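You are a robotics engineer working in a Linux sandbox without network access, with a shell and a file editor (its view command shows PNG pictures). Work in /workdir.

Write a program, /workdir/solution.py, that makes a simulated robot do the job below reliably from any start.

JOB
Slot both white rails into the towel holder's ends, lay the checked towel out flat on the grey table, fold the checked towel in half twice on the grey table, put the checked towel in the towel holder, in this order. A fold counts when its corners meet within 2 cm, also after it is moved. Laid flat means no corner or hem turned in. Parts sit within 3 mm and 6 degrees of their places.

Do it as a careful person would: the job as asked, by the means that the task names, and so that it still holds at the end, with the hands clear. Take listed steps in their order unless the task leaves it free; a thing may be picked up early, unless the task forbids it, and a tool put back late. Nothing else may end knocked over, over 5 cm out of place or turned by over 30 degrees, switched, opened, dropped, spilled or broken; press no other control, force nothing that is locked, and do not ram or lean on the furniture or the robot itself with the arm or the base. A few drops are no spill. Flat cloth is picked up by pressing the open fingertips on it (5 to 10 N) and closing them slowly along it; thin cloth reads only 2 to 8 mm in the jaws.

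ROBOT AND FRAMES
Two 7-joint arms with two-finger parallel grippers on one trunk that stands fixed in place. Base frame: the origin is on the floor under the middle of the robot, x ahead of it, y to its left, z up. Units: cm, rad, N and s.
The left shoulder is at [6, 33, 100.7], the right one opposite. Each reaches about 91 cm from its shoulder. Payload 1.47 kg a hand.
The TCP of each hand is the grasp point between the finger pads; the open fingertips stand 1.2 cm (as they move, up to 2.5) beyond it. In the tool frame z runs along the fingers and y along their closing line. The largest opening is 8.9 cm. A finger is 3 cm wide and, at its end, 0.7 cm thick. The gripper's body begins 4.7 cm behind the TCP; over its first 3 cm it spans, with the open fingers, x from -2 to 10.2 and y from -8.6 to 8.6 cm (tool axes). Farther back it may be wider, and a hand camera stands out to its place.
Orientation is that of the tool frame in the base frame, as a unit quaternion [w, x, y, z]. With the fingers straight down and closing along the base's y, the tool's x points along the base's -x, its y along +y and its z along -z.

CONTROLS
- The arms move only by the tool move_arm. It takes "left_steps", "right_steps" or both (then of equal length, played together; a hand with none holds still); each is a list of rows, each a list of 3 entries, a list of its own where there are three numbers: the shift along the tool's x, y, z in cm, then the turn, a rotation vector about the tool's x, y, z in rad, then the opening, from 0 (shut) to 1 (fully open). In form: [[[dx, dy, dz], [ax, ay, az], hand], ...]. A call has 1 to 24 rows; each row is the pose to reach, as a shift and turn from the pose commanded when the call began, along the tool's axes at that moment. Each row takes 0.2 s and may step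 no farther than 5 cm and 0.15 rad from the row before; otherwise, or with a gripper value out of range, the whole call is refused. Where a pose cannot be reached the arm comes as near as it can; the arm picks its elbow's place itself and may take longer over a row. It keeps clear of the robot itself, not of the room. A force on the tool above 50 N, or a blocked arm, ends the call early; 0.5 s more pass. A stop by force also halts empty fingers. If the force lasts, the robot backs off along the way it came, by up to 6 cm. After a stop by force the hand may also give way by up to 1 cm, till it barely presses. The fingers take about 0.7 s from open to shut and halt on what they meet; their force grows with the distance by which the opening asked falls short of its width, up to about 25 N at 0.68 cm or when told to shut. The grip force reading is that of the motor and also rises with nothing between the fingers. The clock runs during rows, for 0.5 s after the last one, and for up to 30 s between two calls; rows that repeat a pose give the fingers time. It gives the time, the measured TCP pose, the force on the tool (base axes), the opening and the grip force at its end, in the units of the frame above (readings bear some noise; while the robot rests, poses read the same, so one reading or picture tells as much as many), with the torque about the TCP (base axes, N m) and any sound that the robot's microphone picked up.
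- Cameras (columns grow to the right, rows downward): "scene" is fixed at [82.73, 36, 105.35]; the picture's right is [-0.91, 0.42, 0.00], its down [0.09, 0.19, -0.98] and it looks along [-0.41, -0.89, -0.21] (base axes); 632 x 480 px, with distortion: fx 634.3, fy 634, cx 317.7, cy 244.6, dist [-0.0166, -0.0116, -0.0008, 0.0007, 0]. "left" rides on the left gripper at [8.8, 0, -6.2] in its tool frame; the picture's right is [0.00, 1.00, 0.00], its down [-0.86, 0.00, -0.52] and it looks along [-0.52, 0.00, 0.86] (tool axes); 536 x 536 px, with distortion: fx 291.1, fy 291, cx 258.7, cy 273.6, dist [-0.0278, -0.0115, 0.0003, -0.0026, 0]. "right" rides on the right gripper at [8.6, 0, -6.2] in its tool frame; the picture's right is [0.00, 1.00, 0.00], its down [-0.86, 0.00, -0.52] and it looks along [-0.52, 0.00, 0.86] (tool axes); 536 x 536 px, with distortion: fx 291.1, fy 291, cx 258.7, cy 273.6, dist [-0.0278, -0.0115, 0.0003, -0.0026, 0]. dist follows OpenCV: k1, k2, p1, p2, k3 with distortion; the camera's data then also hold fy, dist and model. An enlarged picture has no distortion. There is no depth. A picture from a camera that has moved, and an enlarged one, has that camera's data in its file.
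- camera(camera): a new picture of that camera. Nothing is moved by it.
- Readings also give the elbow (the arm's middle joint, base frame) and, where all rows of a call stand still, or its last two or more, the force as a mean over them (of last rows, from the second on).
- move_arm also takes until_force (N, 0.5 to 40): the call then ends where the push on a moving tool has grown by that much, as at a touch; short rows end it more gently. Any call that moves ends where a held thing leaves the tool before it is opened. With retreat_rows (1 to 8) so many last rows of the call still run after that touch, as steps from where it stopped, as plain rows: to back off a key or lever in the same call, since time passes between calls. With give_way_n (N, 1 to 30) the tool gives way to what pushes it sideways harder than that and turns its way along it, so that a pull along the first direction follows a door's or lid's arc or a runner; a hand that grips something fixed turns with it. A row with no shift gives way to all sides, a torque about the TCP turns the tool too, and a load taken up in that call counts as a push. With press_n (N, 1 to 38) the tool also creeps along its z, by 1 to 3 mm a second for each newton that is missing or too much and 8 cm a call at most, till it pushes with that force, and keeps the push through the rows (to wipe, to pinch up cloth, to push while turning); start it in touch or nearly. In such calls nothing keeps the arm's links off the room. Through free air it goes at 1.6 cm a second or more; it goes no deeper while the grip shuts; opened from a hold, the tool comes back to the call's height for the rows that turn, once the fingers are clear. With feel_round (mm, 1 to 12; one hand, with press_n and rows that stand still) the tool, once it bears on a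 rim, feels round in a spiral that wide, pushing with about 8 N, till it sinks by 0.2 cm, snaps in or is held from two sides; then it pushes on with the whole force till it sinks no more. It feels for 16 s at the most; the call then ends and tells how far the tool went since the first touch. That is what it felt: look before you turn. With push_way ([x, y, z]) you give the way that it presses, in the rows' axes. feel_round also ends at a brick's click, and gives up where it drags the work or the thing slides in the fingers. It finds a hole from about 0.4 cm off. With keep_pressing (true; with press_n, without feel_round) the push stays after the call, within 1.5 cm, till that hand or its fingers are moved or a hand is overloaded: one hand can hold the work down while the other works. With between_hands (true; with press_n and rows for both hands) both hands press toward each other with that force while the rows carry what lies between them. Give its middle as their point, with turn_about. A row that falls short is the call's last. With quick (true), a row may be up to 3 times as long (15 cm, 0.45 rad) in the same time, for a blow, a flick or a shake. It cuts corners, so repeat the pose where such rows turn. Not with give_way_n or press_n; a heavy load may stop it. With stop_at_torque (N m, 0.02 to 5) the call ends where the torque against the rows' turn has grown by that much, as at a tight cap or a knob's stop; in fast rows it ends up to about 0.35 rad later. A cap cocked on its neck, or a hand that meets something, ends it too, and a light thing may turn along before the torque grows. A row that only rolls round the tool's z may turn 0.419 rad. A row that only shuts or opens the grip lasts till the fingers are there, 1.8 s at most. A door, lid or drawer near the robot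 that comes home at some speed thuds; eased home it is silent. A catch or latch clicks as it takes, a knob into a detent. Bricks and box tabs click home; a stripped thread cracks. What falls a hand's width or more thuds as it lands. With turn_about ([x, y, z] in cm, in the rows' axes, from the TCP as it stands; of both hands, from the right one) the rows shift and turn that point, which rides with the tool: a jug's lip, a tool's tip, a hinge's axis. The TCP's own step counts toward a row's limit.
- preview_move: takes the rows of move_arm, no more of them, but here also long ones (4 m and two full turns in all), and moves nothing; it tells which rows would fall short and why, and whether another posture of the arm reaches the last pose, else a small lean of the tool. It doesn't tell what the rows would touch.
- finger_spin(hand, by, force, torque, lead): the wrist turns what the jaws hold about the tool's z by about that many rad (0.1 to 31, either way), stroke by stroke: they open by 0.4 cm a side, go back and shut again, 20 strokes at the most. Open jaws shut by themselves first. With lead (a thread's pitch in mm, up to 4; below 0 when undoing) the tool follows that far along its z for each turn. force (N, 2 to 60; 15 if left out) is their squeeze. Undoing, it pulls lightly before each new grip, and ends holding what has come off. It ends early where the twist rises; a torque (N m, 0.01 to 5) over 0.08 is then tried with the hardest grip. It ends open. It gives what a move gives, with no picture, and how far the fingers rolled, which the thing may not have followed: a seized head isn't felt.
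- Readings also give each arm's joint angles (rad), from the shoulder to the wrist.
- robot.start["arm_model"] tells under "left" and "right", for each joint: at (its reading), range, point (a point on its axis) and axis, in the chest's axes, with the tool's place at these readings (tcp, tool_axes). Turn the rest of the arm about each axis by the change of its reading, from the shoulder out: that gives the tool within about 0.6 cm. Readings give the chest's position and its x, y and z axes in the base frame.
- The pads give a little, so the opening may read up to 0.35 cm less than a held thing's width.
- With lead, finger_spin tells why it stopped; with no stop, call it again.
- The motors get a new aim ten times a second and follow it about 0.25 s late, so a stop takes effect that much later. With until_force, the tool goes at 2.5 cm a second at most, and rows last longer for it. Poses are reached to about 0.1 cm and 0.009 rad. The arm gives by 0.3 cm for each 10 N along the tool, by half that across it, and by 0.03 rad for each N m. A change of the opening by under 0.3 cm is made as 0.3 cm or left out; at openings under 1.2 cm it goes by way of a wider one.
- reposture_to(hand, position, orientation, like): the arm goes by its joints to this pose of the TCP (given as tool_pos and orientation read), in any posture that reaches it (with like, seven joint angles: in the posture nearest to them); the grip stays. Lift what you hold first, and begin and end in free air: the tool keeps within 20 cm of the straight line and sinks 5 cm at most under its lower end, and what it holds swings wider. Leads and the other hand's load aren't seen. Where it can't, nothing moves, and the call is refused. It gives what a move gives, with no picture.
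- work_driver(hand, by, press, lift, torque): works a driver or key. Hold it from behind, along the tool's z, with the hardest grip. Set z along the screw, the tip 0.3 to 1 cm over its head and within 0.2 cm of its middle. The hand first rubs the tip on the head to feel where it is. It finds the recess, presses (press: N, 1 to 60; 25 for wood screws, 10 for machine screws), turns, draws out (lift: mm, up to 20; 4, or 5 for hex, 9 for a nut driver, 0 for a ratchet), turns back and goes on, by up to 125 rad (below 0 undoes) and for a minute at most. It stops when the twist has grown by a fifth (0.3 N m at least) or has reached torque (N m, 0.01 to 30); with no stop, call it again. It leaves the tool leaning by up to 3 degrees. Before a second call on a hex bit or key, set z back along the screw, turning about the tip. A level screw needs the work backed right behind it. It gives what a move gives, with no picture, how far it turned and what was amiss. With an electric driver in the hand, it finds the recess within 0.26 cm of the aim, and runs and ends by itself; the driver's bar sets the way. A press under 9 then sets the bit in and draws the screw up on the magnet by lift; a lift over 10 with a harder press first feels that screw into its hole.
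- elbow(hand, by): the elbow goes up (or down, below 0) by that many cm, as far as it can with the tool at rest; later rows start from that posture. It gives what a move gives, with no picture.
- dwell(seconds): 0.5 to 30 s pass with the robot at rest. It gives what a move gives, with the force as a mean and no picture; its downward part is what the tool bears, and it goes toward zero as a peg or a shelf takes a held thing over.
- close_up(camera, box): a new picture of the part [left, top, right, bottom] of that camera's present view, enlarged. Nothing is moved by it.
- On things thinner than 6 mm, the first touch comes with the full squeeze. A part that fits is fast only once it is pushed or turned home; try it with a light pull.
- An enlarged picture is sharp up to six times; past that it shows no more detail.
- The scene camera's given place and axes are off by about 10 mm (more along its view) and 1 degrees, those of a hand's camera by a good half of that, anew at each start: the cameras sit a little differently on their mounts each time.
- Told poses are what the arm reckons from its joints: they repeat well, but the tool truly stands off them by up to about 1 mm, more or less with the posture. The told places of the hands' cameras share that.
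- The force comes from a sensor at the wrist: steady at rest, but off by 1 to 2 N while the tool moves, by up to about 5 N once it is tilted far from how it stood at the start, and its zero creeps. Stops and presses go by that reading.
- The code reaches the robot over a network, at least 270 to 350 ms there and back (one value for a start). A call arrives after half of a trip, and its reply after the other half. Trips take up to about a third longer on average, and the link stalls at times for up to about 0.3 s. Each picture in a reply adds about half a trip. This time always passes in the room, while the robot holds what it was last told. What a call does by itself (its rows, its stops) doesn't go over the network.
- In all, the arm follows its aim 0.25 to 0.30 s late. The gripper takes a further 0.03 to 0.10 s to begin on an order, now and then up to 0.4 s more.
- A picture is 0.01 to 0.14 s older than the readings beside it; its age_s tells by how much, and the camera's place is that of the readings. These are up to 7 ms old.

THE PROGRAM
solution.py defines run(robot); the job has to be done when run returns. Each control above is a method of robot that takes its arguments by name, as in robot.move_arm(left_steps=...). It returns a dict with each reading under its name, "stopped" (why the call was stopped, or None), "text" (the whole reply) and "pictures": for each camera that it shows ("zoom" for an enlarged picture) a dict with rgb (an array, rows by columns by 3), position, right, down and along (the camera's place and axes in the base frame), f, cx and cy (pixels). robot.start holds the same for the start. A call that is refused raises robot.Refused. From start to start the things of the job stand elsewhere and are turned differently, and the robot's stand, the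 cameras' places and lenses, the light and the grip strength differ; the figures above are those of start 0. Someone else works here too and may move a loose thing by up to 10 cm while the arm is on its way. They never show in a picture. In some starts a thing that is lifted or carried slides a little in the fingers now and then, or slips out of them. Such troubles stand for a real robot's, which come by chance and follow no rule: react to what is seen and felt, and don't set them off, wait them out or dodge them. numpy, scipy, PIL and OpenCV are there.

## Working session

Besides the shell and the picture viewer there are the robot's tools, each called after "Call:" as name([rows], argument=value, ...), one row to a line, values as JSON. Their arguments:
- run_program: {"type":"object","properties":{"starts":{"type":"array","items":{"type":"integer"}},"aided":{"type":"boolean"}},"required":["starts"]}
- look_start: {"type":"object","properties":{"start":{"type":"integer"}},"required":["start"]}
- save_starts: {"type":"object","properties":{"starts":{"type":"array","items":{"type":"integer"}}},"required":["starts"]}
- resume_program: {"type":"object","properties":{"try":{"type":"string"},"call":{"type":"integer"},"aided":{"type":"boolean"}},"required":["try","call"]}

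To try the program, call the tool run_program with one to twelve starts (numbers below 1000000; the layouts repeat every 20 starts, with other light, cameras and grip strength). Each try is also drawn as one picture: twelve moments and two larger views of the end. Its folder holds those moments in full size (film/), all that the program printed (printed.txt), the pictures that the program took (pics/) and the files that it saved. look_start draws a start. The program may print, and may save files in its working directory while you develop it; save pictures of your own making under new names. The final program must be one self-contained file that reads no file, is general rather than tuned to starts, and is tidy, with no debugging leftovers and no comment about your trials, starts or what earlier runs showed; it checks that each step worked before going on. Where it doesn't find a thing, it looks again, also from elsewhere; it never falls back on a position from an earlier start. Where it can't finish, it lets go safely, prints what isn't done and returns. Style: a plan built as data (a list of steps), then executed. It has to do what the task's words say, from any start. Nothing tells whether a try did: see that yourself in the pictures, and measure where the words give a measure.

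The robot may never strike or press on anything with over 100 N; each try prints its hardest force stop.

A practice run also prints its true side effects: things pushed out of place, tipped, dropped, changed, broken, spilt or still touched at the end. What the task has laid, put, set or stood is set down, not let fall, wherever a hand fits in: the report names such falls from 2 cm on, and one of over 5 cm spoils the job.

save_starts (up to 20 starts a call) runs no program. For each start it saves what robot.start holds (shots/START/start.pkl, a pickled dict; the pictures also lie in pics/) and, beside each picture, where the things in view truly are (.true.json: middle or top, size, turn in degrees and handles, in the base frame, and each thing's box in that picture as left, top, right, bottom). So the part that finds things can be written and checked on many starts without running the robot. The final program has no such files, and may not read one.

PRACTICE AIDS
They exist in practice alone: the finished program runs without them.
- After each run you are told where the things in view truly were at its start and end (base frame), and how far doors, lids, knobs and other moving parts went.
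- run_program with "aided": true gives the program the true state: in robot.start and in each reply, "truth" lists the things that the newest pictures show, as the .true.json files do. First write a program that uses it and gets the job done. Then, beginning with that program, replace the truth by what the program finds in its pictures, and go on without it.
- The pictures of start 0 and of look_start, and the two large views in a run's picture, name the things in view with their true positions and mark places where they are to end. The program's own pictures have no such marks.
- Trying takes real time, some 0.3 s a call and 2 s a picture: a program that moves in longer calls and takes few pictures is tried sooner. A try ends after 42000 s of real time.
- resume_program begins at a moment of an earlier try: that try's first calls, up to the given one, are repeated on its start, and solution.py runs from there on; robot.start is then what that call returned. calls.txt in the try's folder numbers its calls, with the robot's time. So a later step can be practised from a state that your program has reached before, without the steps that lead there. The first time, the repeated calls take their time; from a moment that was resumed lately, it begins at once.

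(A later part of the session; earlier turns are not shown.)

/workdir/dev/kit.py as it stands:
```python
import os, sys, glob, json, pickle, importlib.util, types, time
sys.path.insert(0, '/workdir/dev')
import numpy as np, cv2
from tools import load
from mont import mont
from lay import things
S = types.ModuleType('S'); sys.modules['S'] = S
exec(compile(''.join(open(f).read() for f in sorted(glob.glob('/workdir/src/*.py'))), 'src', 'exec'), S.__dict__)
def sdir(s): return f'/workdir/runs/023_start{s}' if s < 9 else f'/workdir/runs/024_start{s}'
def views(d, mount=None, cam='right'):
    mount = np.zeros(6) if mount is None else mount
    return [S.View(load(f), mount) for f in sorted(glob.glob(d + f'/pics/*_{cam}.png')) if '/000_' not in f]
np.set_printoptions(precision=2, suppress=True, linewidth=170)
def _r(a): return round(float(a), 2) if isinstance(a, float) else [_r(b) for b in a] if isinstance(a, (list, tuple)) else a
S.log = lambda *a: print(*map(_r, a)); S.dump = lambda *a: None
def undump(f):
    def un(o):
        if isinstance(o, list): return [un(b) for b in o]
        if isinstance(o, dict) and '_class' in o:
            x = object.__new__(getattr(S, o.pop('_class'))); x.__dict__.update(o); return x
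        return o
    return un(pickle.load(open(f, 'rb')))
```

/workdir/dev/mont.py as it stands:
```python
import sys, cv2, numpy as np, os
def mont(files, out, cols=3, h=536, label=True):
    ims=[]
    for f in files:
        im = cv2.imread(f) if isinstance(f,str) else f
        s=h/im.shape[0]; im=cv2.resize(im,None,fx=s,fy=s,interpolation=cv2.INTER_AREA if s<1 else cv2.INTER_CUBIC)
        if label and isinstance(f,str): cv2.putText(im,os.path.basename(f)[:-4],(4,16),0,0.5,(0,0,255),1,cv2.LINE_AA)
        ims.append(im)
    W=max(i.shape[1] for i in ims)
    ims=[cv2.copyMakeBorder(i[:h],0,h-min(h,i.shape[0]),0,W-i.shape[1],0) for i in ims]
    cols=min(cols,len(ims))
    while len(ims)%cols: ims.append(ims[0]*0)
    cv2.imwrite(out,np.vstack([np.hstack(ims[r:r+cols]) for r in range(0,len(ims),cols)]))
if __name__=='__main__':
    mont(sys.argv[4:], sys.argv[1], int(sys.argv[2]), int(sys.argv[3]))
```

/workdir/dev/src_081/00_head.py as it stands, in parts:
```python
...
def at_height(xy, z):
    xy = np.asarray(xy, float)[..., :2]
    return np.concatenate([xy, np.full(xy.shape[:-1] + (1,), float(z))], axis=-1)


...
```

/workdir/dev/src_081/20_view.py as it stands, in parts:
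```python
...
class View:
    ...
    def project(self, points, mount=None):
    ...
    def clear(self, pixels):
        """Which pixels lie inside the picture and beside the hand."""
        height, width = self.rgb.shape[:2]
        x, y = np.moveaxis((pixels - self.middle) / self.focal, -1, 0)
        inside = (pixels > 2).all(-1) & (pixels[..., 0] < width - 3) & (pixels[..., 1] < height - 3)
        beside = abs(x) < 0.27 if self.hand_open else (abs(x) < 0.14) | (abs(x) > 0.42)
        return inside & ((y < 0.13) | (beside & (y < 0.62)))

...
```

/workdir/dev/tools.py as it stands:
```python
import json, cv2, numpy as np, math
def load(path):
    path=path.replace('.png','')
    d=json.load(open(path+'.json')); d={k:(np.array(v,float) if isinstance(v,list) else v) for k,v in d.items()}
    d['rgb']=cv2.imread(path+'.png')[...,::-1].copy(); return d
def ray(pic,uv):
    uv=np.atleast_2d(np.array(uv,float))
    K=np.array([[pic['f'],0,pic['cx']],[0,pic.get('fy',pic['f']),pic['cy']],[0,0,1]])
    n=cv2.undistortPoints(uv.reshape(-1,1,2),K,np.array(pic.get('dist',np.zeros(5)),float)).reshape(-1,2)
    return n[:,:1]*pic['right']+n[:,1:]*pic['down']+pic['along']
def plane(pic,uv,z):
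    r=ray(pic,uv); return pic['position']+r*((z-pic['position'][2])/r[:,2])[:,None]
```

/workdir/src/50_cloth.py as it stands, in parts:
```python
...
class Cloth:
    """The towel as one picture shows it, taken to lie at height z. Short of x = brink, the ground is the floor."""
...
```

View /workdir/tmp/m.png

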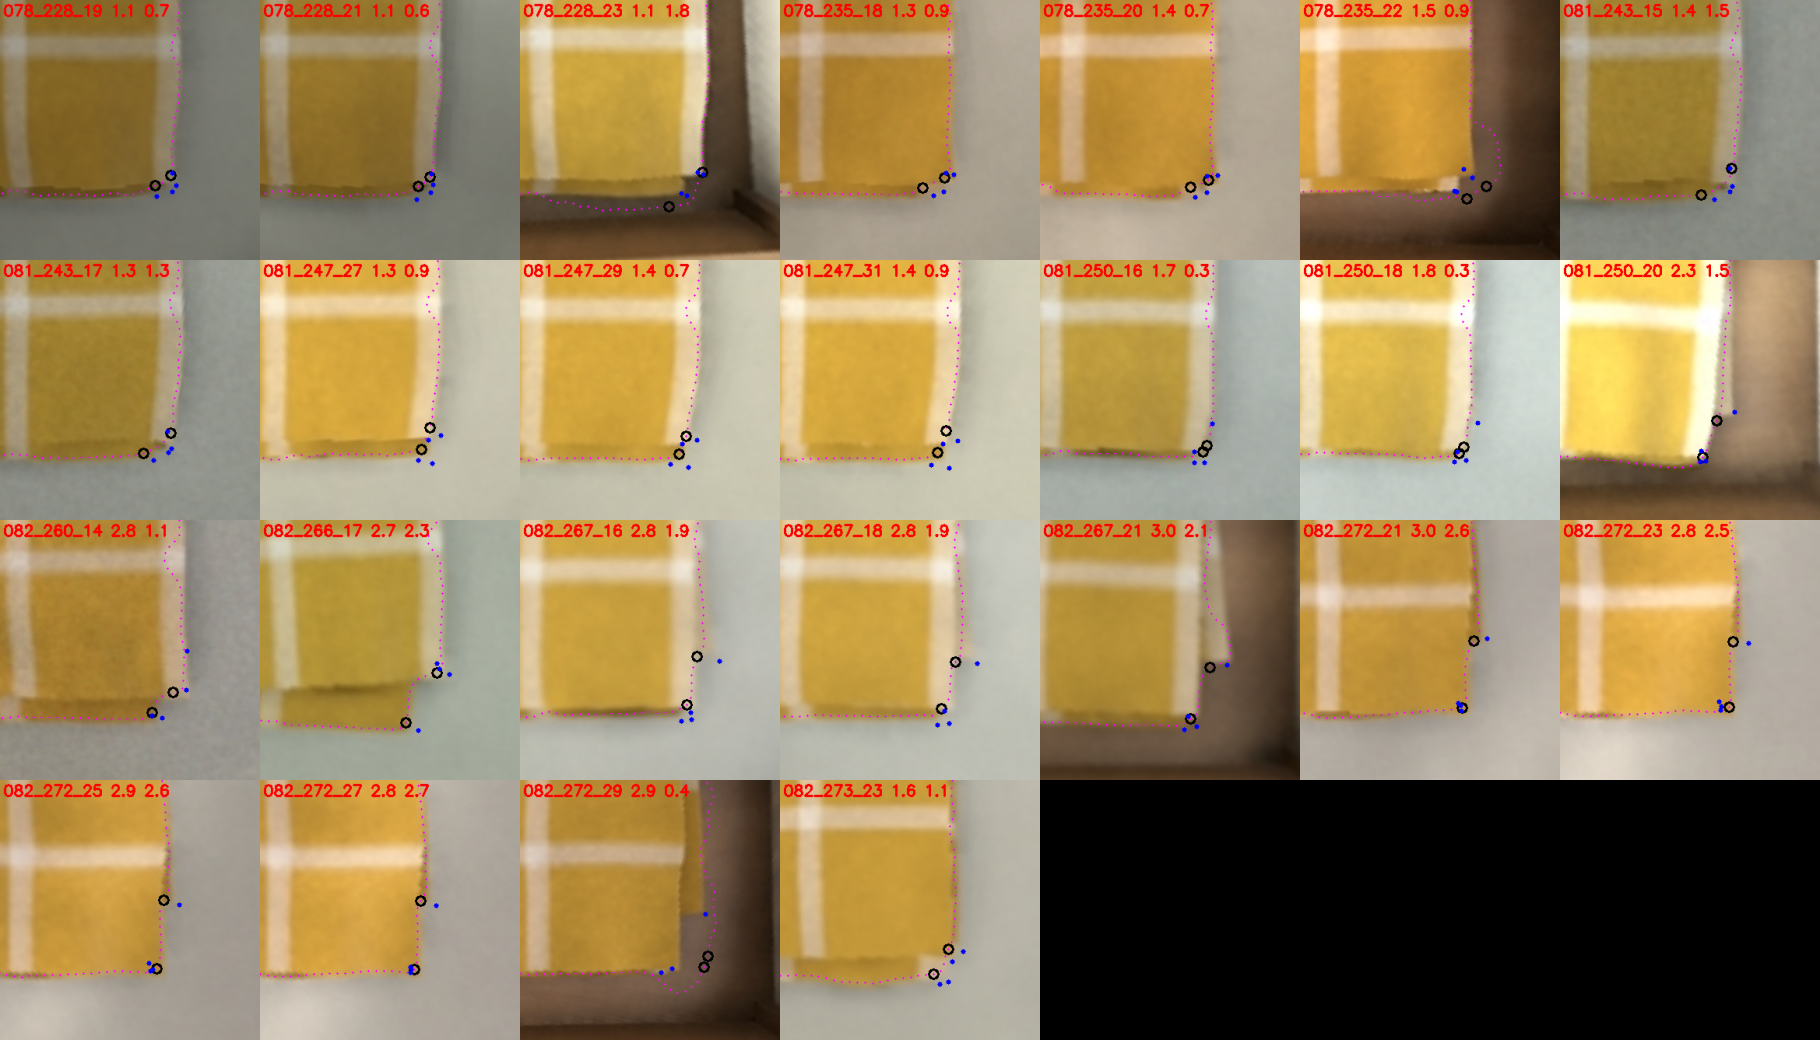

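```bash
cd /workdir; for d in runs/077* runs/078* runs/081* runs/082*; do if grep -q "^scoop" $d/log.txt; then echo == $d; grep -E "^scoop|TRUTH|moved|STEP|TROUBLE|folded" $d/log.txt | sed -n '/STEP gather/,$p' | cut -c1-200; fi; done; grep -n SCOOP dev/src_081/80_stow.py | head -3
```

```text
== runs/077_start200
== runs/078_start228
STEP gather its closed edge 535.4
scooping [45.26 -2.37 74.3 ] 1.33 [-0.7 -4.3  6.7] [-0.01  0.22]
scoop [45.21 -2.1  74.21] 0.72
   TRUTH [[-0.2, 0.2, 0.6], [-0.6, 0.1, 0.1], [0.2, 0.1, 0.2], [0.5, -0.5, 0.2]] [52.28 17.98] 0.24 78.4 pairs [1.1 0.8 0.6 0.7 0.6 1.3]
STEP draw it into the holder 553.9
  moved 556.9 [['right', array([45.14, -4.55, 82.78]), 0.72]]
   TRUTH [[-0.1, 0.3, 0.6], [-0.5, 0.1, 0.1], [0.2, 0.2, 0.2], [0.5, -0.5, 0.2]] [53.03 11.73] 0.2 86.5 pairs [1.1 0.7 0.7 0.8 0.5 1.2]
  moved 561.9 [['right', array([ 46.84, -30.97,  83.1 ]), 0.72]]
   TRUTH [[-0.1, 0.3, 5.8], [-0.6, 0.3, 5.3], [0.4, -0.2, 5.5], [0.4, -0.5, 5.7]] [ 53.12 -12.42] 0.2 86.9 pairs [0.9 1.1 0.7 0.4 0.8 1.3]
  moved 566.7 [['right', array([ 61.3 , -33.99,  75.58]), 0.67]]
   TRUTH [[-0.6, 0.0, 1.3], [-0.5, -0.2, 0.9], [0.4, 0.2, 0.9], [0.5, 0.0, 1.1]] [ 51.45 -14.6 ] 0.25 79.4 pairs [1.1 1.  0.5 0.3 1.1 1. ]
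STEP see that it lies folded in the holder 571.4
folded [24.97 17.62 23.42 16.96] 0.58 [25.45, 18.09] [ 70.07 -30.27  51.42 -13.67  40.11 -27.18  58.05 -42.23]
   TRUTH [[-0.6, 0.0, 1.3], [-0.5, -0.2, 0.9], [0.4, 0.2, 0.9], [0.5, 0.0, 1.1]] [ 51.45 -14.6 ] 0.27 77.4 pairs [1.1 1.  0.5 0.3 1.1 1. ]
STEP take the hands clear 577.4
== runs/078_start235
STEP gather its closed edge 663.2
scooping [ 74.09 -29.5   74.36] 1.51 [-0.6 -1.8  6.2] [0.08 0.21]
scoop [ 74.25 -29.03  74.57] 0.89
   TRUTH [[0.4, -0.5, 0.6], [0.3, -0.1, 0.5], [-0.2, 0.5, 0.1], [-0.3, 0.2, 1.4]] [ 87.95 -13.68] 0.23 76.6 pairs [1.3 0.9 0.4 1.3 1.3 1.1]
STEP draw it into the holder 676.8
  moved 679.8 [['right', array([ 72.97, -31.62,  82.34]), 0.79]]
   TRUTH [[0.2, -0.5, 0.6], [0.3, -0.1, 0.5], [-0.2, 0.5, 0.1], [-0.3, 0.2, 1.4]] [ 85.9  -20.57] 0.19 84.8 pairs [1.2 0.9 0.4 1.3 1.2 1.1]
  moved 684.9 [['right', array([ 64.79, -55.73,  83.28]), 0.79]]
   TRUTH [[0.2, -0.6, 0.1], [0.2, -0.2, 0.1], [-0.2, 0.4, 0.1], [-0.0, 0.2, 0.8]] [ 77.55 -44.05] 0.2 85.6 pairs [1.1 0.7 0.4 0.8 1.1 0.8]
  moved 690.7 [['right', array([ 48.97, -53.79,  75.64]), 0.77]]
   TRUTH [[-0.2, -0.4, 1.6], [-0.1, -0.4, 1.5], [0.3, 0.4, 0.9], [-0.1, 0.5, 2.3]] [ 69.17 -56.07] 0.23 78.1 pairs [1.1 1.1 0.1 1.5 1.2 1.2]
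STEP see that it lies folded in the holder 695.4
folded [22.75 16.39 23.79 17.21] 0.77 [24.76, 17.4] [ 63.82 -40.48  42.18 -47.53  46.66 -63.29  69.53 -56.72]
   TRUTH [[-0.2, -0.4, 1.6], [-0.1, -0.4, 1.5], [0.3, 0.3, 0.9], [-0.1, 0.5, 2.3]] [ 68.67 -56.4 ] 0.26 76.4 pairs [1.1 1.  0.1 1.5 1.1 1.2]
STEP take the hands clear 698.4
== runs/081_start243
STEP gather its closed edge 536.4
scooping [ 44.06 -23.64  74.31] 1.49 [-0.9 -5.1  7.7] [-0.04  0.22]
scoop [ 44.02 -23.53  74.27] 1.36
   TRUTH [[-0.1, 0.2, 0.6], [-0.7, -0.0, 0.1], [0.2, 0.2, 0.3], [0.6, -0.3, 0.5]] [47.9  -2.58] 0.25 78.0 pairs [0.9 0.9 0.8 0.7 0.4 1.4]
STEP draw it into the holder 550.5
  moved 553.7 [['right', array([ 44.32, -25.65,  82.95]), 1.36]]
   TRUTH [[0.8, -1.1, 0.6], [-1.4, 1.2, 0.1], [-0.5, 1.5, 0.3], [1.1, -1.4, 0.4]] [48.6  -5.85] 0.25 86.0 pairs [0.5 1.  3.2 3.3 2.9 3.6]
  moved 559.1 [['right', array([ 50.41, -52.02,  83.05]), 1.36]]
   TRUTH [[5.1, -3.0, 1.6], [-5.9, 3.2, 1.5], [-3.4, 2.6, 2.2], [4.4, -2.8, 1.1]] [ 50.85 -30.6 ] 0.23 85.4 pairs [ 0.9  2.7 12.6  9.6 10.2 11.9]
  moved 562.9 [['right', array([ 51.03, -55.07,  75.54]), 1.36]]
   TRUTH [[5.5, -2.4, 1.4], [-6.4, 2.3, 2.8], [-4.0, 2.5, 4.5], [4.8, -2.3, 1.1]] [ 50.17 -31.58] 0.26 80.0 pairs [ 0.8  2.9 12.9 10.6 11.1 12.2]
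STEP see that it lies folded in the holder 567.4
folded [27.29 16.36 30.9  16.59] 4.84 [32.52, 19.74] [ 63.04 -48.42  46.82 -26.47  33.33 -35.73  51.73 -60.55]
   TRUTH [[5.7, -2.4, 1.3], [-6.6, 2.6, 4.5], [-4.0, 2.2, 5.6], [5.0, -2.3, 1.1]] [ 49.93 -31.88] 0.27 80.0 pairs [ 0.7  2.9 13.7 11.  11.6 13. ]
TROUBLE Trouble("the towel's corners do not meet")
STEP take the towel by a corner 578.4
  moved 601.5 [['right', array([ 42.05, -12.83, 122.06]), 1.12]]
  moved 607.2 [['right', array([ 33.95,   1.9 , 131.39]), 1.12]]
  moved 616.4 [['right', array([ 19.98,  -7.79, 130.1 ]), 1.12]]
  moved 624.2 [['right', array([66.99, -7.81, 76.58]), 1.08]]
STEP take the opposite corner 659.0
  moved 664.1 [['left', array([ 31.96, -15.7 , 131.01]), 0.25]]
  moved 672.5 [['left', array([ 32.1 , -22.37, 130.6 ]), 0.25]]
  moved 677.6 [['left', array([ 49.93,  12.32, 102.07]), 0.25]]
   TRUTH [[-1.8, -20.5, 1.9], [-2.3, -1.2, 0.1], [4.7, 12.6, 27.4], [-0.7, 9.1, 0.1]] [46.48  2.9 ] 0.21 102.9 pairs [29.7 31.4 19.4 28.  42.3 10.4]
STEP take it by a hem 699.3
  moved 703.4 [['left', array([ 41.06,   3.41, 105.92]), 0.25], ['right', array([ 41.17, -19.2 , 105.67]), 0.31]]
  moved 711.2 [['left', array([ 41.04,  16.96, 106.  ]), 0.25], ['right', array([ 41.02, -32.73, 105.98]), 0.31]]
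  moved 713.7 [['left', array([ 50.05,  16.46, 103.99]), 0.25], ['right', array([ 50.02, -32.45, 103.99]), 0.31]]
  moved 717.4 [['left', array([27.  , 16.55, 85.11]), 0.25], ['right', array([ 26.97, -32.34,  84.94]), 0.31]]
  moved 720.1 [['left', array([27.88, 16.19, 84.94]), 0.25], ['right', array([ 26.  , -18.87,  76.04]), 0.31]]
   TRUTH [[-3.0, -19.2, 0.1], [2.0, -10.0, 1.1], [-3.3, 24.6, 10.4], [4.4, 4.5, 0.1]] [31.82 -4.95] 0.31 85.9 pairs [24.8 36.1 10.5 23.8 44.9 14.7]
   TRUTH [[-3.1, -19.6, 0.1], [2.1, -10.4, 1.1], [-3.4, 24.2, 10.3], [4.5, 5.8, 0.1]] [31.92 -4.55] 0.31 85.9 pairs [26.4 36.1 10.6 22.5 44.9 16.3]
  moved 764.1 [['left', array([ 40.88,   3.57, 105.96]), 0.25], ['right', array([ 40.97, -19.11, 105.83]), 0.25]]
  moved 767.0 [['left', array([ 40.98,   7.35, 106.  ]), 0.25], ['right', array([ 40.99, -23.04, 105.86]), 0.25]]
STEP lay it down by that hem 767.0
  moved 769.3 [['left', array([ 40.02,   6.94, 121.95]), 0.25], ['right', array([ 39.94, -22.56, 122.05]), 0.25]]
  moved 780.6 [['left', array([ 73.03,   6.85, 121.  ]), 0.25], ['right', array([ 72.99, -22.62, 120.63]), 0.25]]
  moved 788.4 [['left', array([32.04,  6.92, 76.03]), 0.25], ['right', array([ 32.09, -22.55,  76.08]), 0.25]]
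== runs/081_start250
STEP gather its closed edge 568.2
scooping [ 38.55 -33.41  74.34] 1.4 [-0.1 -1.2  6.5] [-0.07  0.22]
scoop [ 38.56 -33.39  74.39] 0.84
   TRUTH [[0.2, -0.2, 0.7], [-1.2, 0.1, 0.1], [0.4, 0.3, 0.1], [0.5, -0.1, 0.4]] [ 40.77 -12.97] 0.23 78.3 pairs [0.4 1.6 1.6 0.5 0.8 1.7]
STEP draw it into the holder 583.0
  moved 585.9 [['right', array([ 38.98, -35.47,  82.85]), 0.72]]
   TRUTH [[0.1, -0.2, 0.7], [-1.2, 0.2, 0.1], [0.4, 0.2, 0.1], [0.5, -0.2, 0.4]] [ 43.65 -19.6 ] 0.18 85.5 pairs [0.5 1.6 1.5 0.5 0.8 1.8]
  moved 590.5 [['right', array([ 47.06, -59.56,  83.15]), 0.72]]
   TRUTH [[0.3, -0.1, 5.9], [-1.4, 0.5, 5.8], [0.5, -0.1, 5.5], [0.6, -0.3, 5.6]] [ 49.4 -42.5] 0.19 85.9 pairs [0.5 2.  1.8 0.2 0.4 2.2]
  moved 596.2 [['right', array([ 64.21, -56.48,  75.86]), 0.72]]
   TRUTH [[0.3, 0.1, 1.5], [-1.2, -1.1, 1.1], [0.3, 0.5, 0.9], [0.5, 0.4, 1.2]] [ 48.38 -44.02] 0.22 79.2 pairs [0.5 2.2 2.  0.4 0.7 2.3]
STEP see that it lies folded in the holder 600.7
folded [22.7  17.12 22.79 17.59] 0.85 [24.29, 18.24] [ 70.39 -48.34  48.18 -43.65  44.17 -60.3   66.37 -65.46]
   TRUTH [[0.4, 0.1, 1.5], [-1.2, -1.1, 1.1], [0.3, 0.5, 0.9], [0.5, 0.5, 1.2]] [ 48.5 -44.1] 0.25 77.0 pairs [0.5 2.2 2.  0.4 0.7 2.3]
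STEP take the hands clear 606.1
== runs/082_start267
STEP gather its closed edge 559.1
scooping [ 47.86 -22.12  74.29] 1.39 [ 1.2 -3.3  5.7] [-0.06  0.21]
scoop [ 47.86 -21.79  74.49] 0.88
   TRUTH [[0.3, -0.2, 1.2], [-1.8, 0.4, 0.3], [0.7, 0.1, 0.1], [0.9, -0.3, 0.5]] [50.02 -1.4 ] 0.24 77.0 pairs [0.9 2.5 2.4 0.6 1.2 2.8]
STEP draw it into the holder 574.2
  moved 577.2 [['right', array([ 48.11, -24.27,  82.59]), 0.54]]
   TRUTH [[0.3, -0.2, 1.3], [-1.8, 0.6, 0.3], [0.7, 0.1, 0.1], [0.9, -0.3, 0.5]] [52.12 -8.05] 0.19 85.3 pairs [1.  2.6 2.5 0.6 1.3 2.9]
  moved 582.5 [['right', array([ 56.75, -50.96,  82.99]), 0.54]]
   TRUTH [[0.4, -0.4, 1.9], [-2.0, 0.6, 1.3], [0.6, 0.1, 0.9], [0.9, -0.3, 1.3]] [ 60.28 -34.3 ] 0.19 85.7 pairs [0.8 2.7 2.7 0.6 1.1 3. ]
  moved 586.3 [['right', array([ 63.66, -53.78,  75.79]), 0.61]]
   TRUTH [[0.5, -0.2, 1.9], [-2.0, -0.1, 1.2], [0.6, 0.3, 0.9], [1.0, 0.1, 1.3]] [ 59.22 -34.38] 0.23 78.5 pairs [0.8 2.6 2.6 0.6 1.1 3. ]
STEP see that it lies folded in the holder 592.1
folded [23.32 18.06 23.48 16.43] 0.87 [25.17, 18.26] [ 72.97 -52.65  59.52 -33.6   45.08 -44.45  59.93 -62.64]
   TRUTH [[0.5, -0.2, 1.9], [-2.0, -0.2, 1.2], [0.6, 0.3, 0.9], [1.0, 0.0, 1.3]] [ 59.22 -34.43] 0.27 76.7 pairs [0.8 2.7 2.6 0.6 1.1 3. ]
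TROUBLE Trouble("the towel's corners do not meet")
== runs/082_start272
STEP gather its closed edge 756.6
scooping [ 70.16 -13.34  74.37] 1.52 [-1.7 -3.   6.9] [0.11 0.2 ]
scoop [ 70.23 -13.24  74.35] 1.32
   TRUTH [[0.5, -0.6, 0.2], [0.2, -0.5, 0.9], [0.5, -0.5, 1.1], [-1.2, 1.6, 0.1]] [86.05 -0.4 ] 0.24 76.4 pairs [2.8 0.3 0.8 2.9 0.9 2.7]
TROUBLE Trouble('move_arm was refused: row 1 steps farther than a row can; nothing moved')
STEP see that the second fold meets 783.5
folded [22.43 16.97 22.53 16.95] 0.82 [23.37, 17.44] [ 71.92   7.35  61.07 -12.29  76.07 -20.22  86.95  -0.48]
   TRUTH [[0.5, -0.6, 0.2], [0.2, -0.5, 0.9], [0.5, -0.5, 1.1], [-1.2, 1.6, 0.1]] [86.05 -0.4 ] 0.26 76.0 pairs [2.8 0.3 0.8 2.9 0.9 2.7]
STEP slide the folded towel up to the holder 789.0
STEP gather its closed edge 789.0
scooping [ 70.29 -13.3   74.36] 1.47 [-1.8 -2.9  6.5] [0.11 0.19]
scoop [ 70.32 -13.25  74.37] 1.32
   TRUTH [[0.6, -0.6, 0.2], [0.3, -0.5, 0.9], [0.5, -0.4, 1.1], [-1.3, 1.6, 0.1]] [86.02 -0.38] 0.24 76.3 pairs [2.9 0.3 0.8 2.9 0.9 2.8]
TROUBLE Trouble('move_arm was refused: row 1 steps farther than a row can; nothing moved')
STEP see that the second fold meets 812.9
folded [22.28 16.84 22.25 16.96] 0.94 [23.18, 17.36] [ 71.72   7.14  61.28 -12.55  76.35 -20.06  86.89  -0.47]
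   TRUTH [[0.5, -0.6, 0.2], [0.3, -0.5, 0.9], [0.4, -0.5, 1.1], [-1.3, 1.5, 0.1]] [86.08 -0.33] 0.26 76.0 pairs [2.8 0.2 0.7 2.8 0.9 2.7]
STEP slide the folded towel up to the holder 818.5
STEP gather its closed edge 818.5
scooping [ 70.49 -13.48  74.26] 1.32 [-2.1 -2.7  6.5] [0.11 0.2 ]
scoop [ 70.52 -13.32  74.17] 0.64
   TRUTH [[0.6, -0.6, 0.2], [0.3, -0.5, 0.9], [0.5, -0.5, 1.1], [-1.3, 1.6, 0.1]] [86.02 -0.4 ] 0.24 77.0 pairs [2.9 0.3 0.8 2.9 0.9 2.8]
STEP draw it into the holder 832.2
  moved 835.5 [['right', array([ 69.31, -15.41,  82.76]), 0.55]]
   TRUTH [[0.6, -0.6, 0.1], [0.2, -0.5, 0.9], [0.5, -0.4, 1.1], [-1.2, 1.7, 0.1]] [82.85 -7.05] 0.18 86.1 pairs [2.9 0.3 0.9 2.9 1.  2.8]
  moved 840.6 [['right', array([ 55.38, -38.5 ,  83.04]), 0.55]]
   TRUTH [[0.2, -0.9, 0.1], [0.2, -0.7, 0.4], [0.3, -0.4, 0.4], [-0.6, 1.9, 0.1]] [ 69.22 -30.93] 0.19 86.1 pairs [2.9 0.3 0.4 2.5 0.6 2.7]
  moved 845.6 [['right', array([ 41.45, -34.83,  75.76]), 0.53]]
   TRUTH [[-0.4, -0.7, 0.9], [-0.4, -0.7, 1.7], [-0.0, -0.5, 1.8], [0.9, 1.8, 0.9]] [ 60.65 -39.12] 0.22 79.0 pairs [2.8 0.4 0.8 2.6 1.  2.9]
STEP see that it lies folded in the holder 850.6
folded [23.02 16.72 24.23 17.31] 0.8 [25.01, 17.98] [ 57.75 -22.98  35.11 -27.1   38.61 -43.45  62.54 -39.61]
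   TRUTH [[-0.4, -0.7, 0.9], [-0.4, -0.7, 1.7], [-0.0, -0.5, 1.9], [0.9, 1.8, 0.9]] [ 60.62 -39.12] 0.26 76.9 pairs [2.8 0.5 0.8 2.7 1.1 2.9]
STEP take the hands clear 852.3
5:SCOOP_DEPTH, SCOOP_OUTSIDE, FOUR_LAYERS = 4.4, 1.5, 0.36
40:        end = self.home.moved(SCOOP_DEPTH - PACKET_LENGTH / 2)
68:        path, edge = self.slide_path(gate), gate.moved(SCOOP_DEPTH / 2 - PACKET_LENGTH / 2)
```

```bash
cd /workdir; tail -22 runs/082_start268/log.txt | cut -c1-250; ls runs/082_start268 runs/082_start268/pics | tail -30; cd dev; cat > q6.py <<'E'
from kit import *
fs=sorted(glob.glob('/workdir/runs/082_start268/dump_*_cloth.pkl'))[-9:]
ims=[]
for f in fs[:4]+fs[-2:]:
    v,w=undump(f); c=S.Cloth(v,w,0)
    im=v.rgb[...,::-1].copy()
    px=np.moveaxis(np.indices((536,536)),0,-1)[...,::-1].astype(float)
    im[~v.clear(px)]//=2
    for x in v.project(S.at_height(c.outline,74.2)): cv2.circle(im,(int(x[0]),int(x[1])),1,(255,0,255),-1)
    print(f,w,v.stated_place,c.whole); ims.append(im)
mont(ims,'/workdir/tmp/m.png',6,320)
E
python3 q6.py
```

```text
REPOSTURE left 480.1 [ 28.06  37.9  108.1 ] [-2.45, 1.05, 2.68, 2.37, -0.41, 1.76, 0.38]
   -> 484.2 [ 28.01  38.   107.99] [-0.2, -0.87, -0.01, 2.4, -0.01, 1.61, -0.21]
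cloth [48.39  6.99] 1045.8 [0.2, 0.3, 1.2, 1.5]
   TRUTH [[-8.0, 17.7, 0.5], [-12.4, -10.0, 0.2], [6.0, -19.9, 0.1], [14.4, 12.3, 0.2]] [53.2   6.33] 0.66 77.3 pairs [23.  20.9 28.  33.3 40.1 34.9]
flat? [33.12 31.55 33.17 31.29] 1.04 [0.67, 1.04, 0.56, 0.39] [ 37.61  27.37  28.98  -4.6   59.27 -13.42  67.67  18.67]
hem? [67.44 18.85] 0.25 0.08 26.4 34.1
relay [63.55  2.71] -0.24 {'left': 1.7, 'right': 4.4} -11.42
pinch [['left', array([63.39, 17.96, 74.18]), 0.44, 7.6, array([ 0.01, -0.01])], ['right', array([56.85, -8.03, 74.23]), 0.48, 6.6, array([0.01, 0.  ])]]
  moved 511.8 [['left', array([58.13, 19.28, 85.46]), 0.24], ['right', array([51.7 , -6.72, 85.58]), 0.24]]
  moved 515.5 [['left', array([ 54.97,  21.74, 122.19]), 0.24], ['right', array([ 49.44,  -4.35, 122.03]), 0.24]]
  moved 525.6 [['left', array([ 32.83,  27.91, 119.  ]), 0.24], ['right', array([ 27.24,   1.78, 118.97]), 0.24]]
  moved 532.6 [['left', array([71.91, 19.54, 77.63]), 0.24], ['right', array([66.42, -6.51, 77.64]), 0.24]]
  moved 535.7 [['left', array([72.97, 19.31, 74.51]), 0.24], ['right', array([67.32, -6.79, 74.55]), 0.24]]
   TRUTH [[-17.8, 21.6, 0.3], [-20.3, -10.4, -4.8], [15.2, -20.8, 0.2], [23.0, 9.4, 1.0]] [52.93  9.05] 0.86 76.0 pairs [42.6 37.3 32.5 31.2 53.7 48. ]
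cloth [53.8  10.01] 1392.68 [0.5, 0.6, 1.6, 2.4]
   TRUTH [[-18.2, 21.6, 0.3], [-22.1, -10.5, -4.2], [15.9, -21.0, 0.2], [24.3, 10.0, 0.1]] [53.97  8.95] 0.9 76.2 pairs [44.1 39.6 32.6 32.  54.5 50.9]
flat? [44.36 33.87 38.68 33.23] 1.68 [1.68, 1.0, 1.03, 0.12] [ 78.12  20.96  34.98  31.28  32.07  -2.46  69.75 -11.2 ]
far hem [74.03  4.95] -0.26 28.1 [-0.07, 0.05, -0.05, 0.01, -0.17, 0.17, -0.24]
far hem [74.03  4.95] -0.26 28.1 [-0.07, 0.05, -0.05, 0.01, -0.17, 0.17, -0.24]
smooth 8.52 11.48
dragged [['left', array([87.79, 15.66, 74.43]), array([-1.5,  1. ,  3.1]), array([ 0.6 , -0.17])], ['right', array([ 80.55, -11.19,  74.44]), array([0. , 0.2, 1.7]), array([ 0.6 , -0.15])]]
TROUBLE Trouble('the towel could not be brought into view')
178_right.json
178_right.png
197_right.json
197_right.png
199_right.json
199_right.png
214_scene.json
214_scene.png
219_right.json
219_right.png
221_right.json
221_right.png
223_right.json
223_right.png
232_right.json
232_right.png
234_right.json
234_right.png
236_right.json
236_right.png
238_right.json
238_right.png
240_right.json
240_right.png
243_right.json
243_right.png
245_right.json
245_right.png
247_right.json
247_right.png
/workdir/runs/082_start268/dump_14_cloth.pkl [53.78  9.93] [ 41.72  -1.11 127.6 ] True
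/workdir/runs/082_start268/dump_15_cloth.pkl [64.89  7.02] [ 53.73  -0.63 117.98] False
/workdir/runs/082_start268/dump_16_cloth.pkl [62.03  7.27] [ 49.92  -1.71 122.7 ] False
/workdir/runs/082_start268/dump_17_cloth.pkl [61.74  7.74] [ 46.36  -3.63 126.73] False
/workdir/runs/082_start268/dump_21_cloth.pkl [61.63  7.93] [ 45.76  -4.05 128.58] False
/workdir/runs/082_start268/dump_22_cloth.pkl [61.61  7.89] [ 45.85  -3.96 128.64] False
```

View /workdir/tmp/m.png

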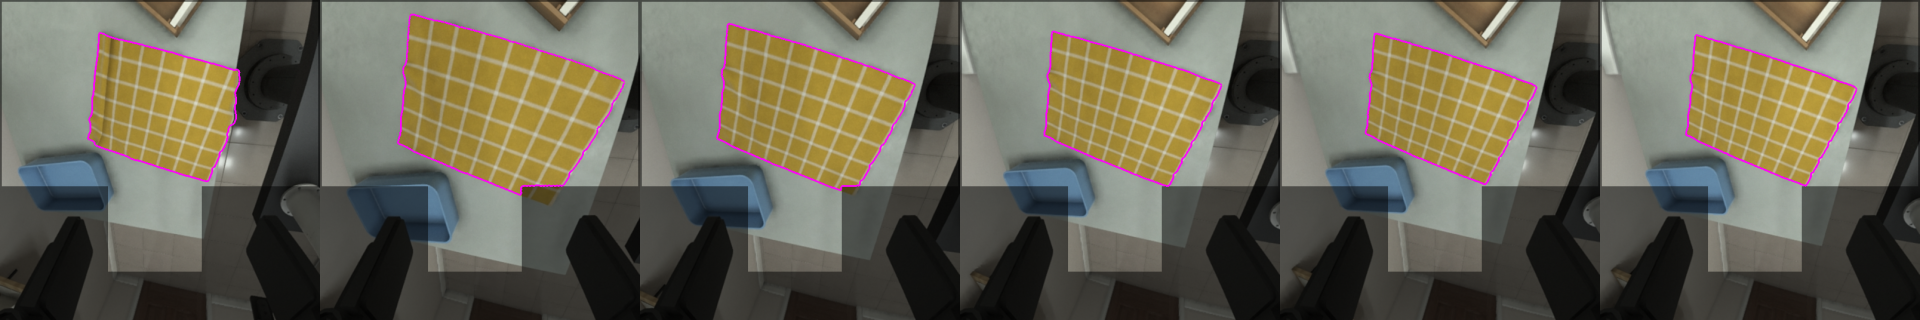

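```bash
cd /workdir; cat dev/mkstate.py; cat dev/h10.py | head -30; cat dev/build.sh; ls runs/082_start263 | grep state; grep -n -E "camera|dwell" runs/082_start263/calls.txt | sed -n '18,34p' | cut -c1-120; head -3 runs/082_start263/calls.txt | cut -c1-200
```

```text
"""mkstate.py RUN:t ... -> dev/states.py (states of earlier tries, keyed by time, for resume_program)"""
import sys, pickle, zlib, base64, numpy as np
def slim(o):
    if isinstance(o, dict):
        if o.get('_class') == 'Chart': return {k: v for k, v in o.items() if k != 'points'}
        return {k: slim(v) for k, v in o.items()}
    if isinstance(o, list): return [slim(v) for v in o]
    if isinstance(o, np.ndarray) and o.size > 1000: return o.round(1).astype(np.float16)
    return o
out = {}
for a in sys.argv[1:]:
    run, t = a.split(':')
    out[float(t)] = (run, base64.b64encode(zlib.compress(pickle.dumps(slim(pickle.load(open(f'/workdir/runs/{run}/state_{float(t):06.1f}.pkl', 'rb')))), 9)).decode())
open('/workdir/dev/states.py', 'w').write('STATES = ' + repr(out) + '''
def resume(robot):
    import zlib, base64
    arms = Arms(robot); plan = make_plan(arms)
    run, blob = STATES[min(STATES, key=lambda t: abs(t - robot.start['t']))]
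    restore(pickle.loads(zlib.decompress(base64.b64decode(blob))))
    table = _ARMS[3].table
    if table is not None:
        c = table.chart; c.points = c.origin + c.cell * np.moveaxis(np.indices((c.size, c.size)), 0, -1)
        table._to = {k: v.astype(float) for k, v in table._to.items()}
    return (int(run.split('start')[1]), plan, *_ARMS)
def own():
    return np.array([t for t in _ARMS[0].call('camera', camera='scene')['truth'] if t['name'] == 'checked towel'][0]['own_corners'])
''')
def lay_away(self, mode):
    half, lane = self.half, self.lane
    start = self.nearest(-33, half, CLOSEST_HIGH)
    rest = min(self.farthest(half, UPRIGHT_REACH - 3), max(start + 45, 13))
    tip = lambda: self.arms.fingertips('left')
    self.move(self.abreast(start, half, 45), step=2, rest=3)
    self.move(self.abreast(start + 2, half, 42), self.abreast(start + 14, half, 36.5), self.abreast(rest - 2, half, 3, 0.45), step=2.5)
    peek(tip(), tag='3 high')
    self.move(self.abreast(rest, half, 0.5, 0.45), step=0.8)
    peek(tip(), tag='down'); truth('scene')
    if mode == 'A':
        self.move(self.abreast(rest, half, 0.4), step=0.8)
        peek(tip(), tag='upright'); truth('scene')
        self.arms.holding.clear()
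        self.work_jaws(HANDS, [0.0, 0.0, 0.0, *np.linspace(1.4, 4.8, 7), 4.8], press_n=PRESS)
        peek(tip(), tag='opened'); truth('scene')
        p = tip()
        self.raise_hands(HANDS)
    else:
        p = tip()
        self.withdraw(HANDS, 2.0)
        self.raise_hands(HANDS)
    peek(p, tag='left alone'); truth('scene')
    self.where = lane.at(rest - 19)
def smooth(self, cloth, pull=5):
    hem = cloth.hem_toward(heading(self.lane.angle))
    log('hem', hem)
    if hem is None: return
    spot, self.half = hem.moved(-1.0), TOWEL_WIDTH / 2 - 2.5
    self.arms.go(self.pair(spot, self.half, 15, gap=0.0))
#!/bin/bash
# build.sh [dev files appended] | final
cd /workdir
if [ "$1" == final ]; then cat src/*.py | grep -v -E '^\s*(log|dump|truth)\(' > solution.py; else cat src/*.py dev/log.py $@ > solution.py; fi
python3 -c "import ast;ast.parse(open('solution.py').read())"; date
state_0000.0.pkl
state_0006.6.pkl
state_0030.9.pkl
state_0035.3.pkl
state_0095.4.pkl
state_0098.0.pkl
state_0144.5.pkl
state_0191.1.pkl
state_0199.8.pkl
state_0220.7.pkl
state_0286.6.pkl
state_0333.4.pkl
state_0358.1.pkl
60:60 124.7 s camera
63:63 128.4 s camera
70:70 144.8 s camera
72:72 150.5 s camera
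74:74 153.5 s camera
76:76 156.4 s camera
83:83 171.3 s camera
86:86 174.9 s camera
93:93 191.5 s camera
95:95 197.4 s camera
97:97 200.2 s camera
99:99 203.2 s camera
106:106 232.4 s dwell
110:110 243.7 s camera
118:118 270.5 s camera
131:131 311.7 s camera
139:139 342.1 s dwell
1 5.5 s move_arm
2 6.6 s move_arm
3 10.1 s move_arm
```

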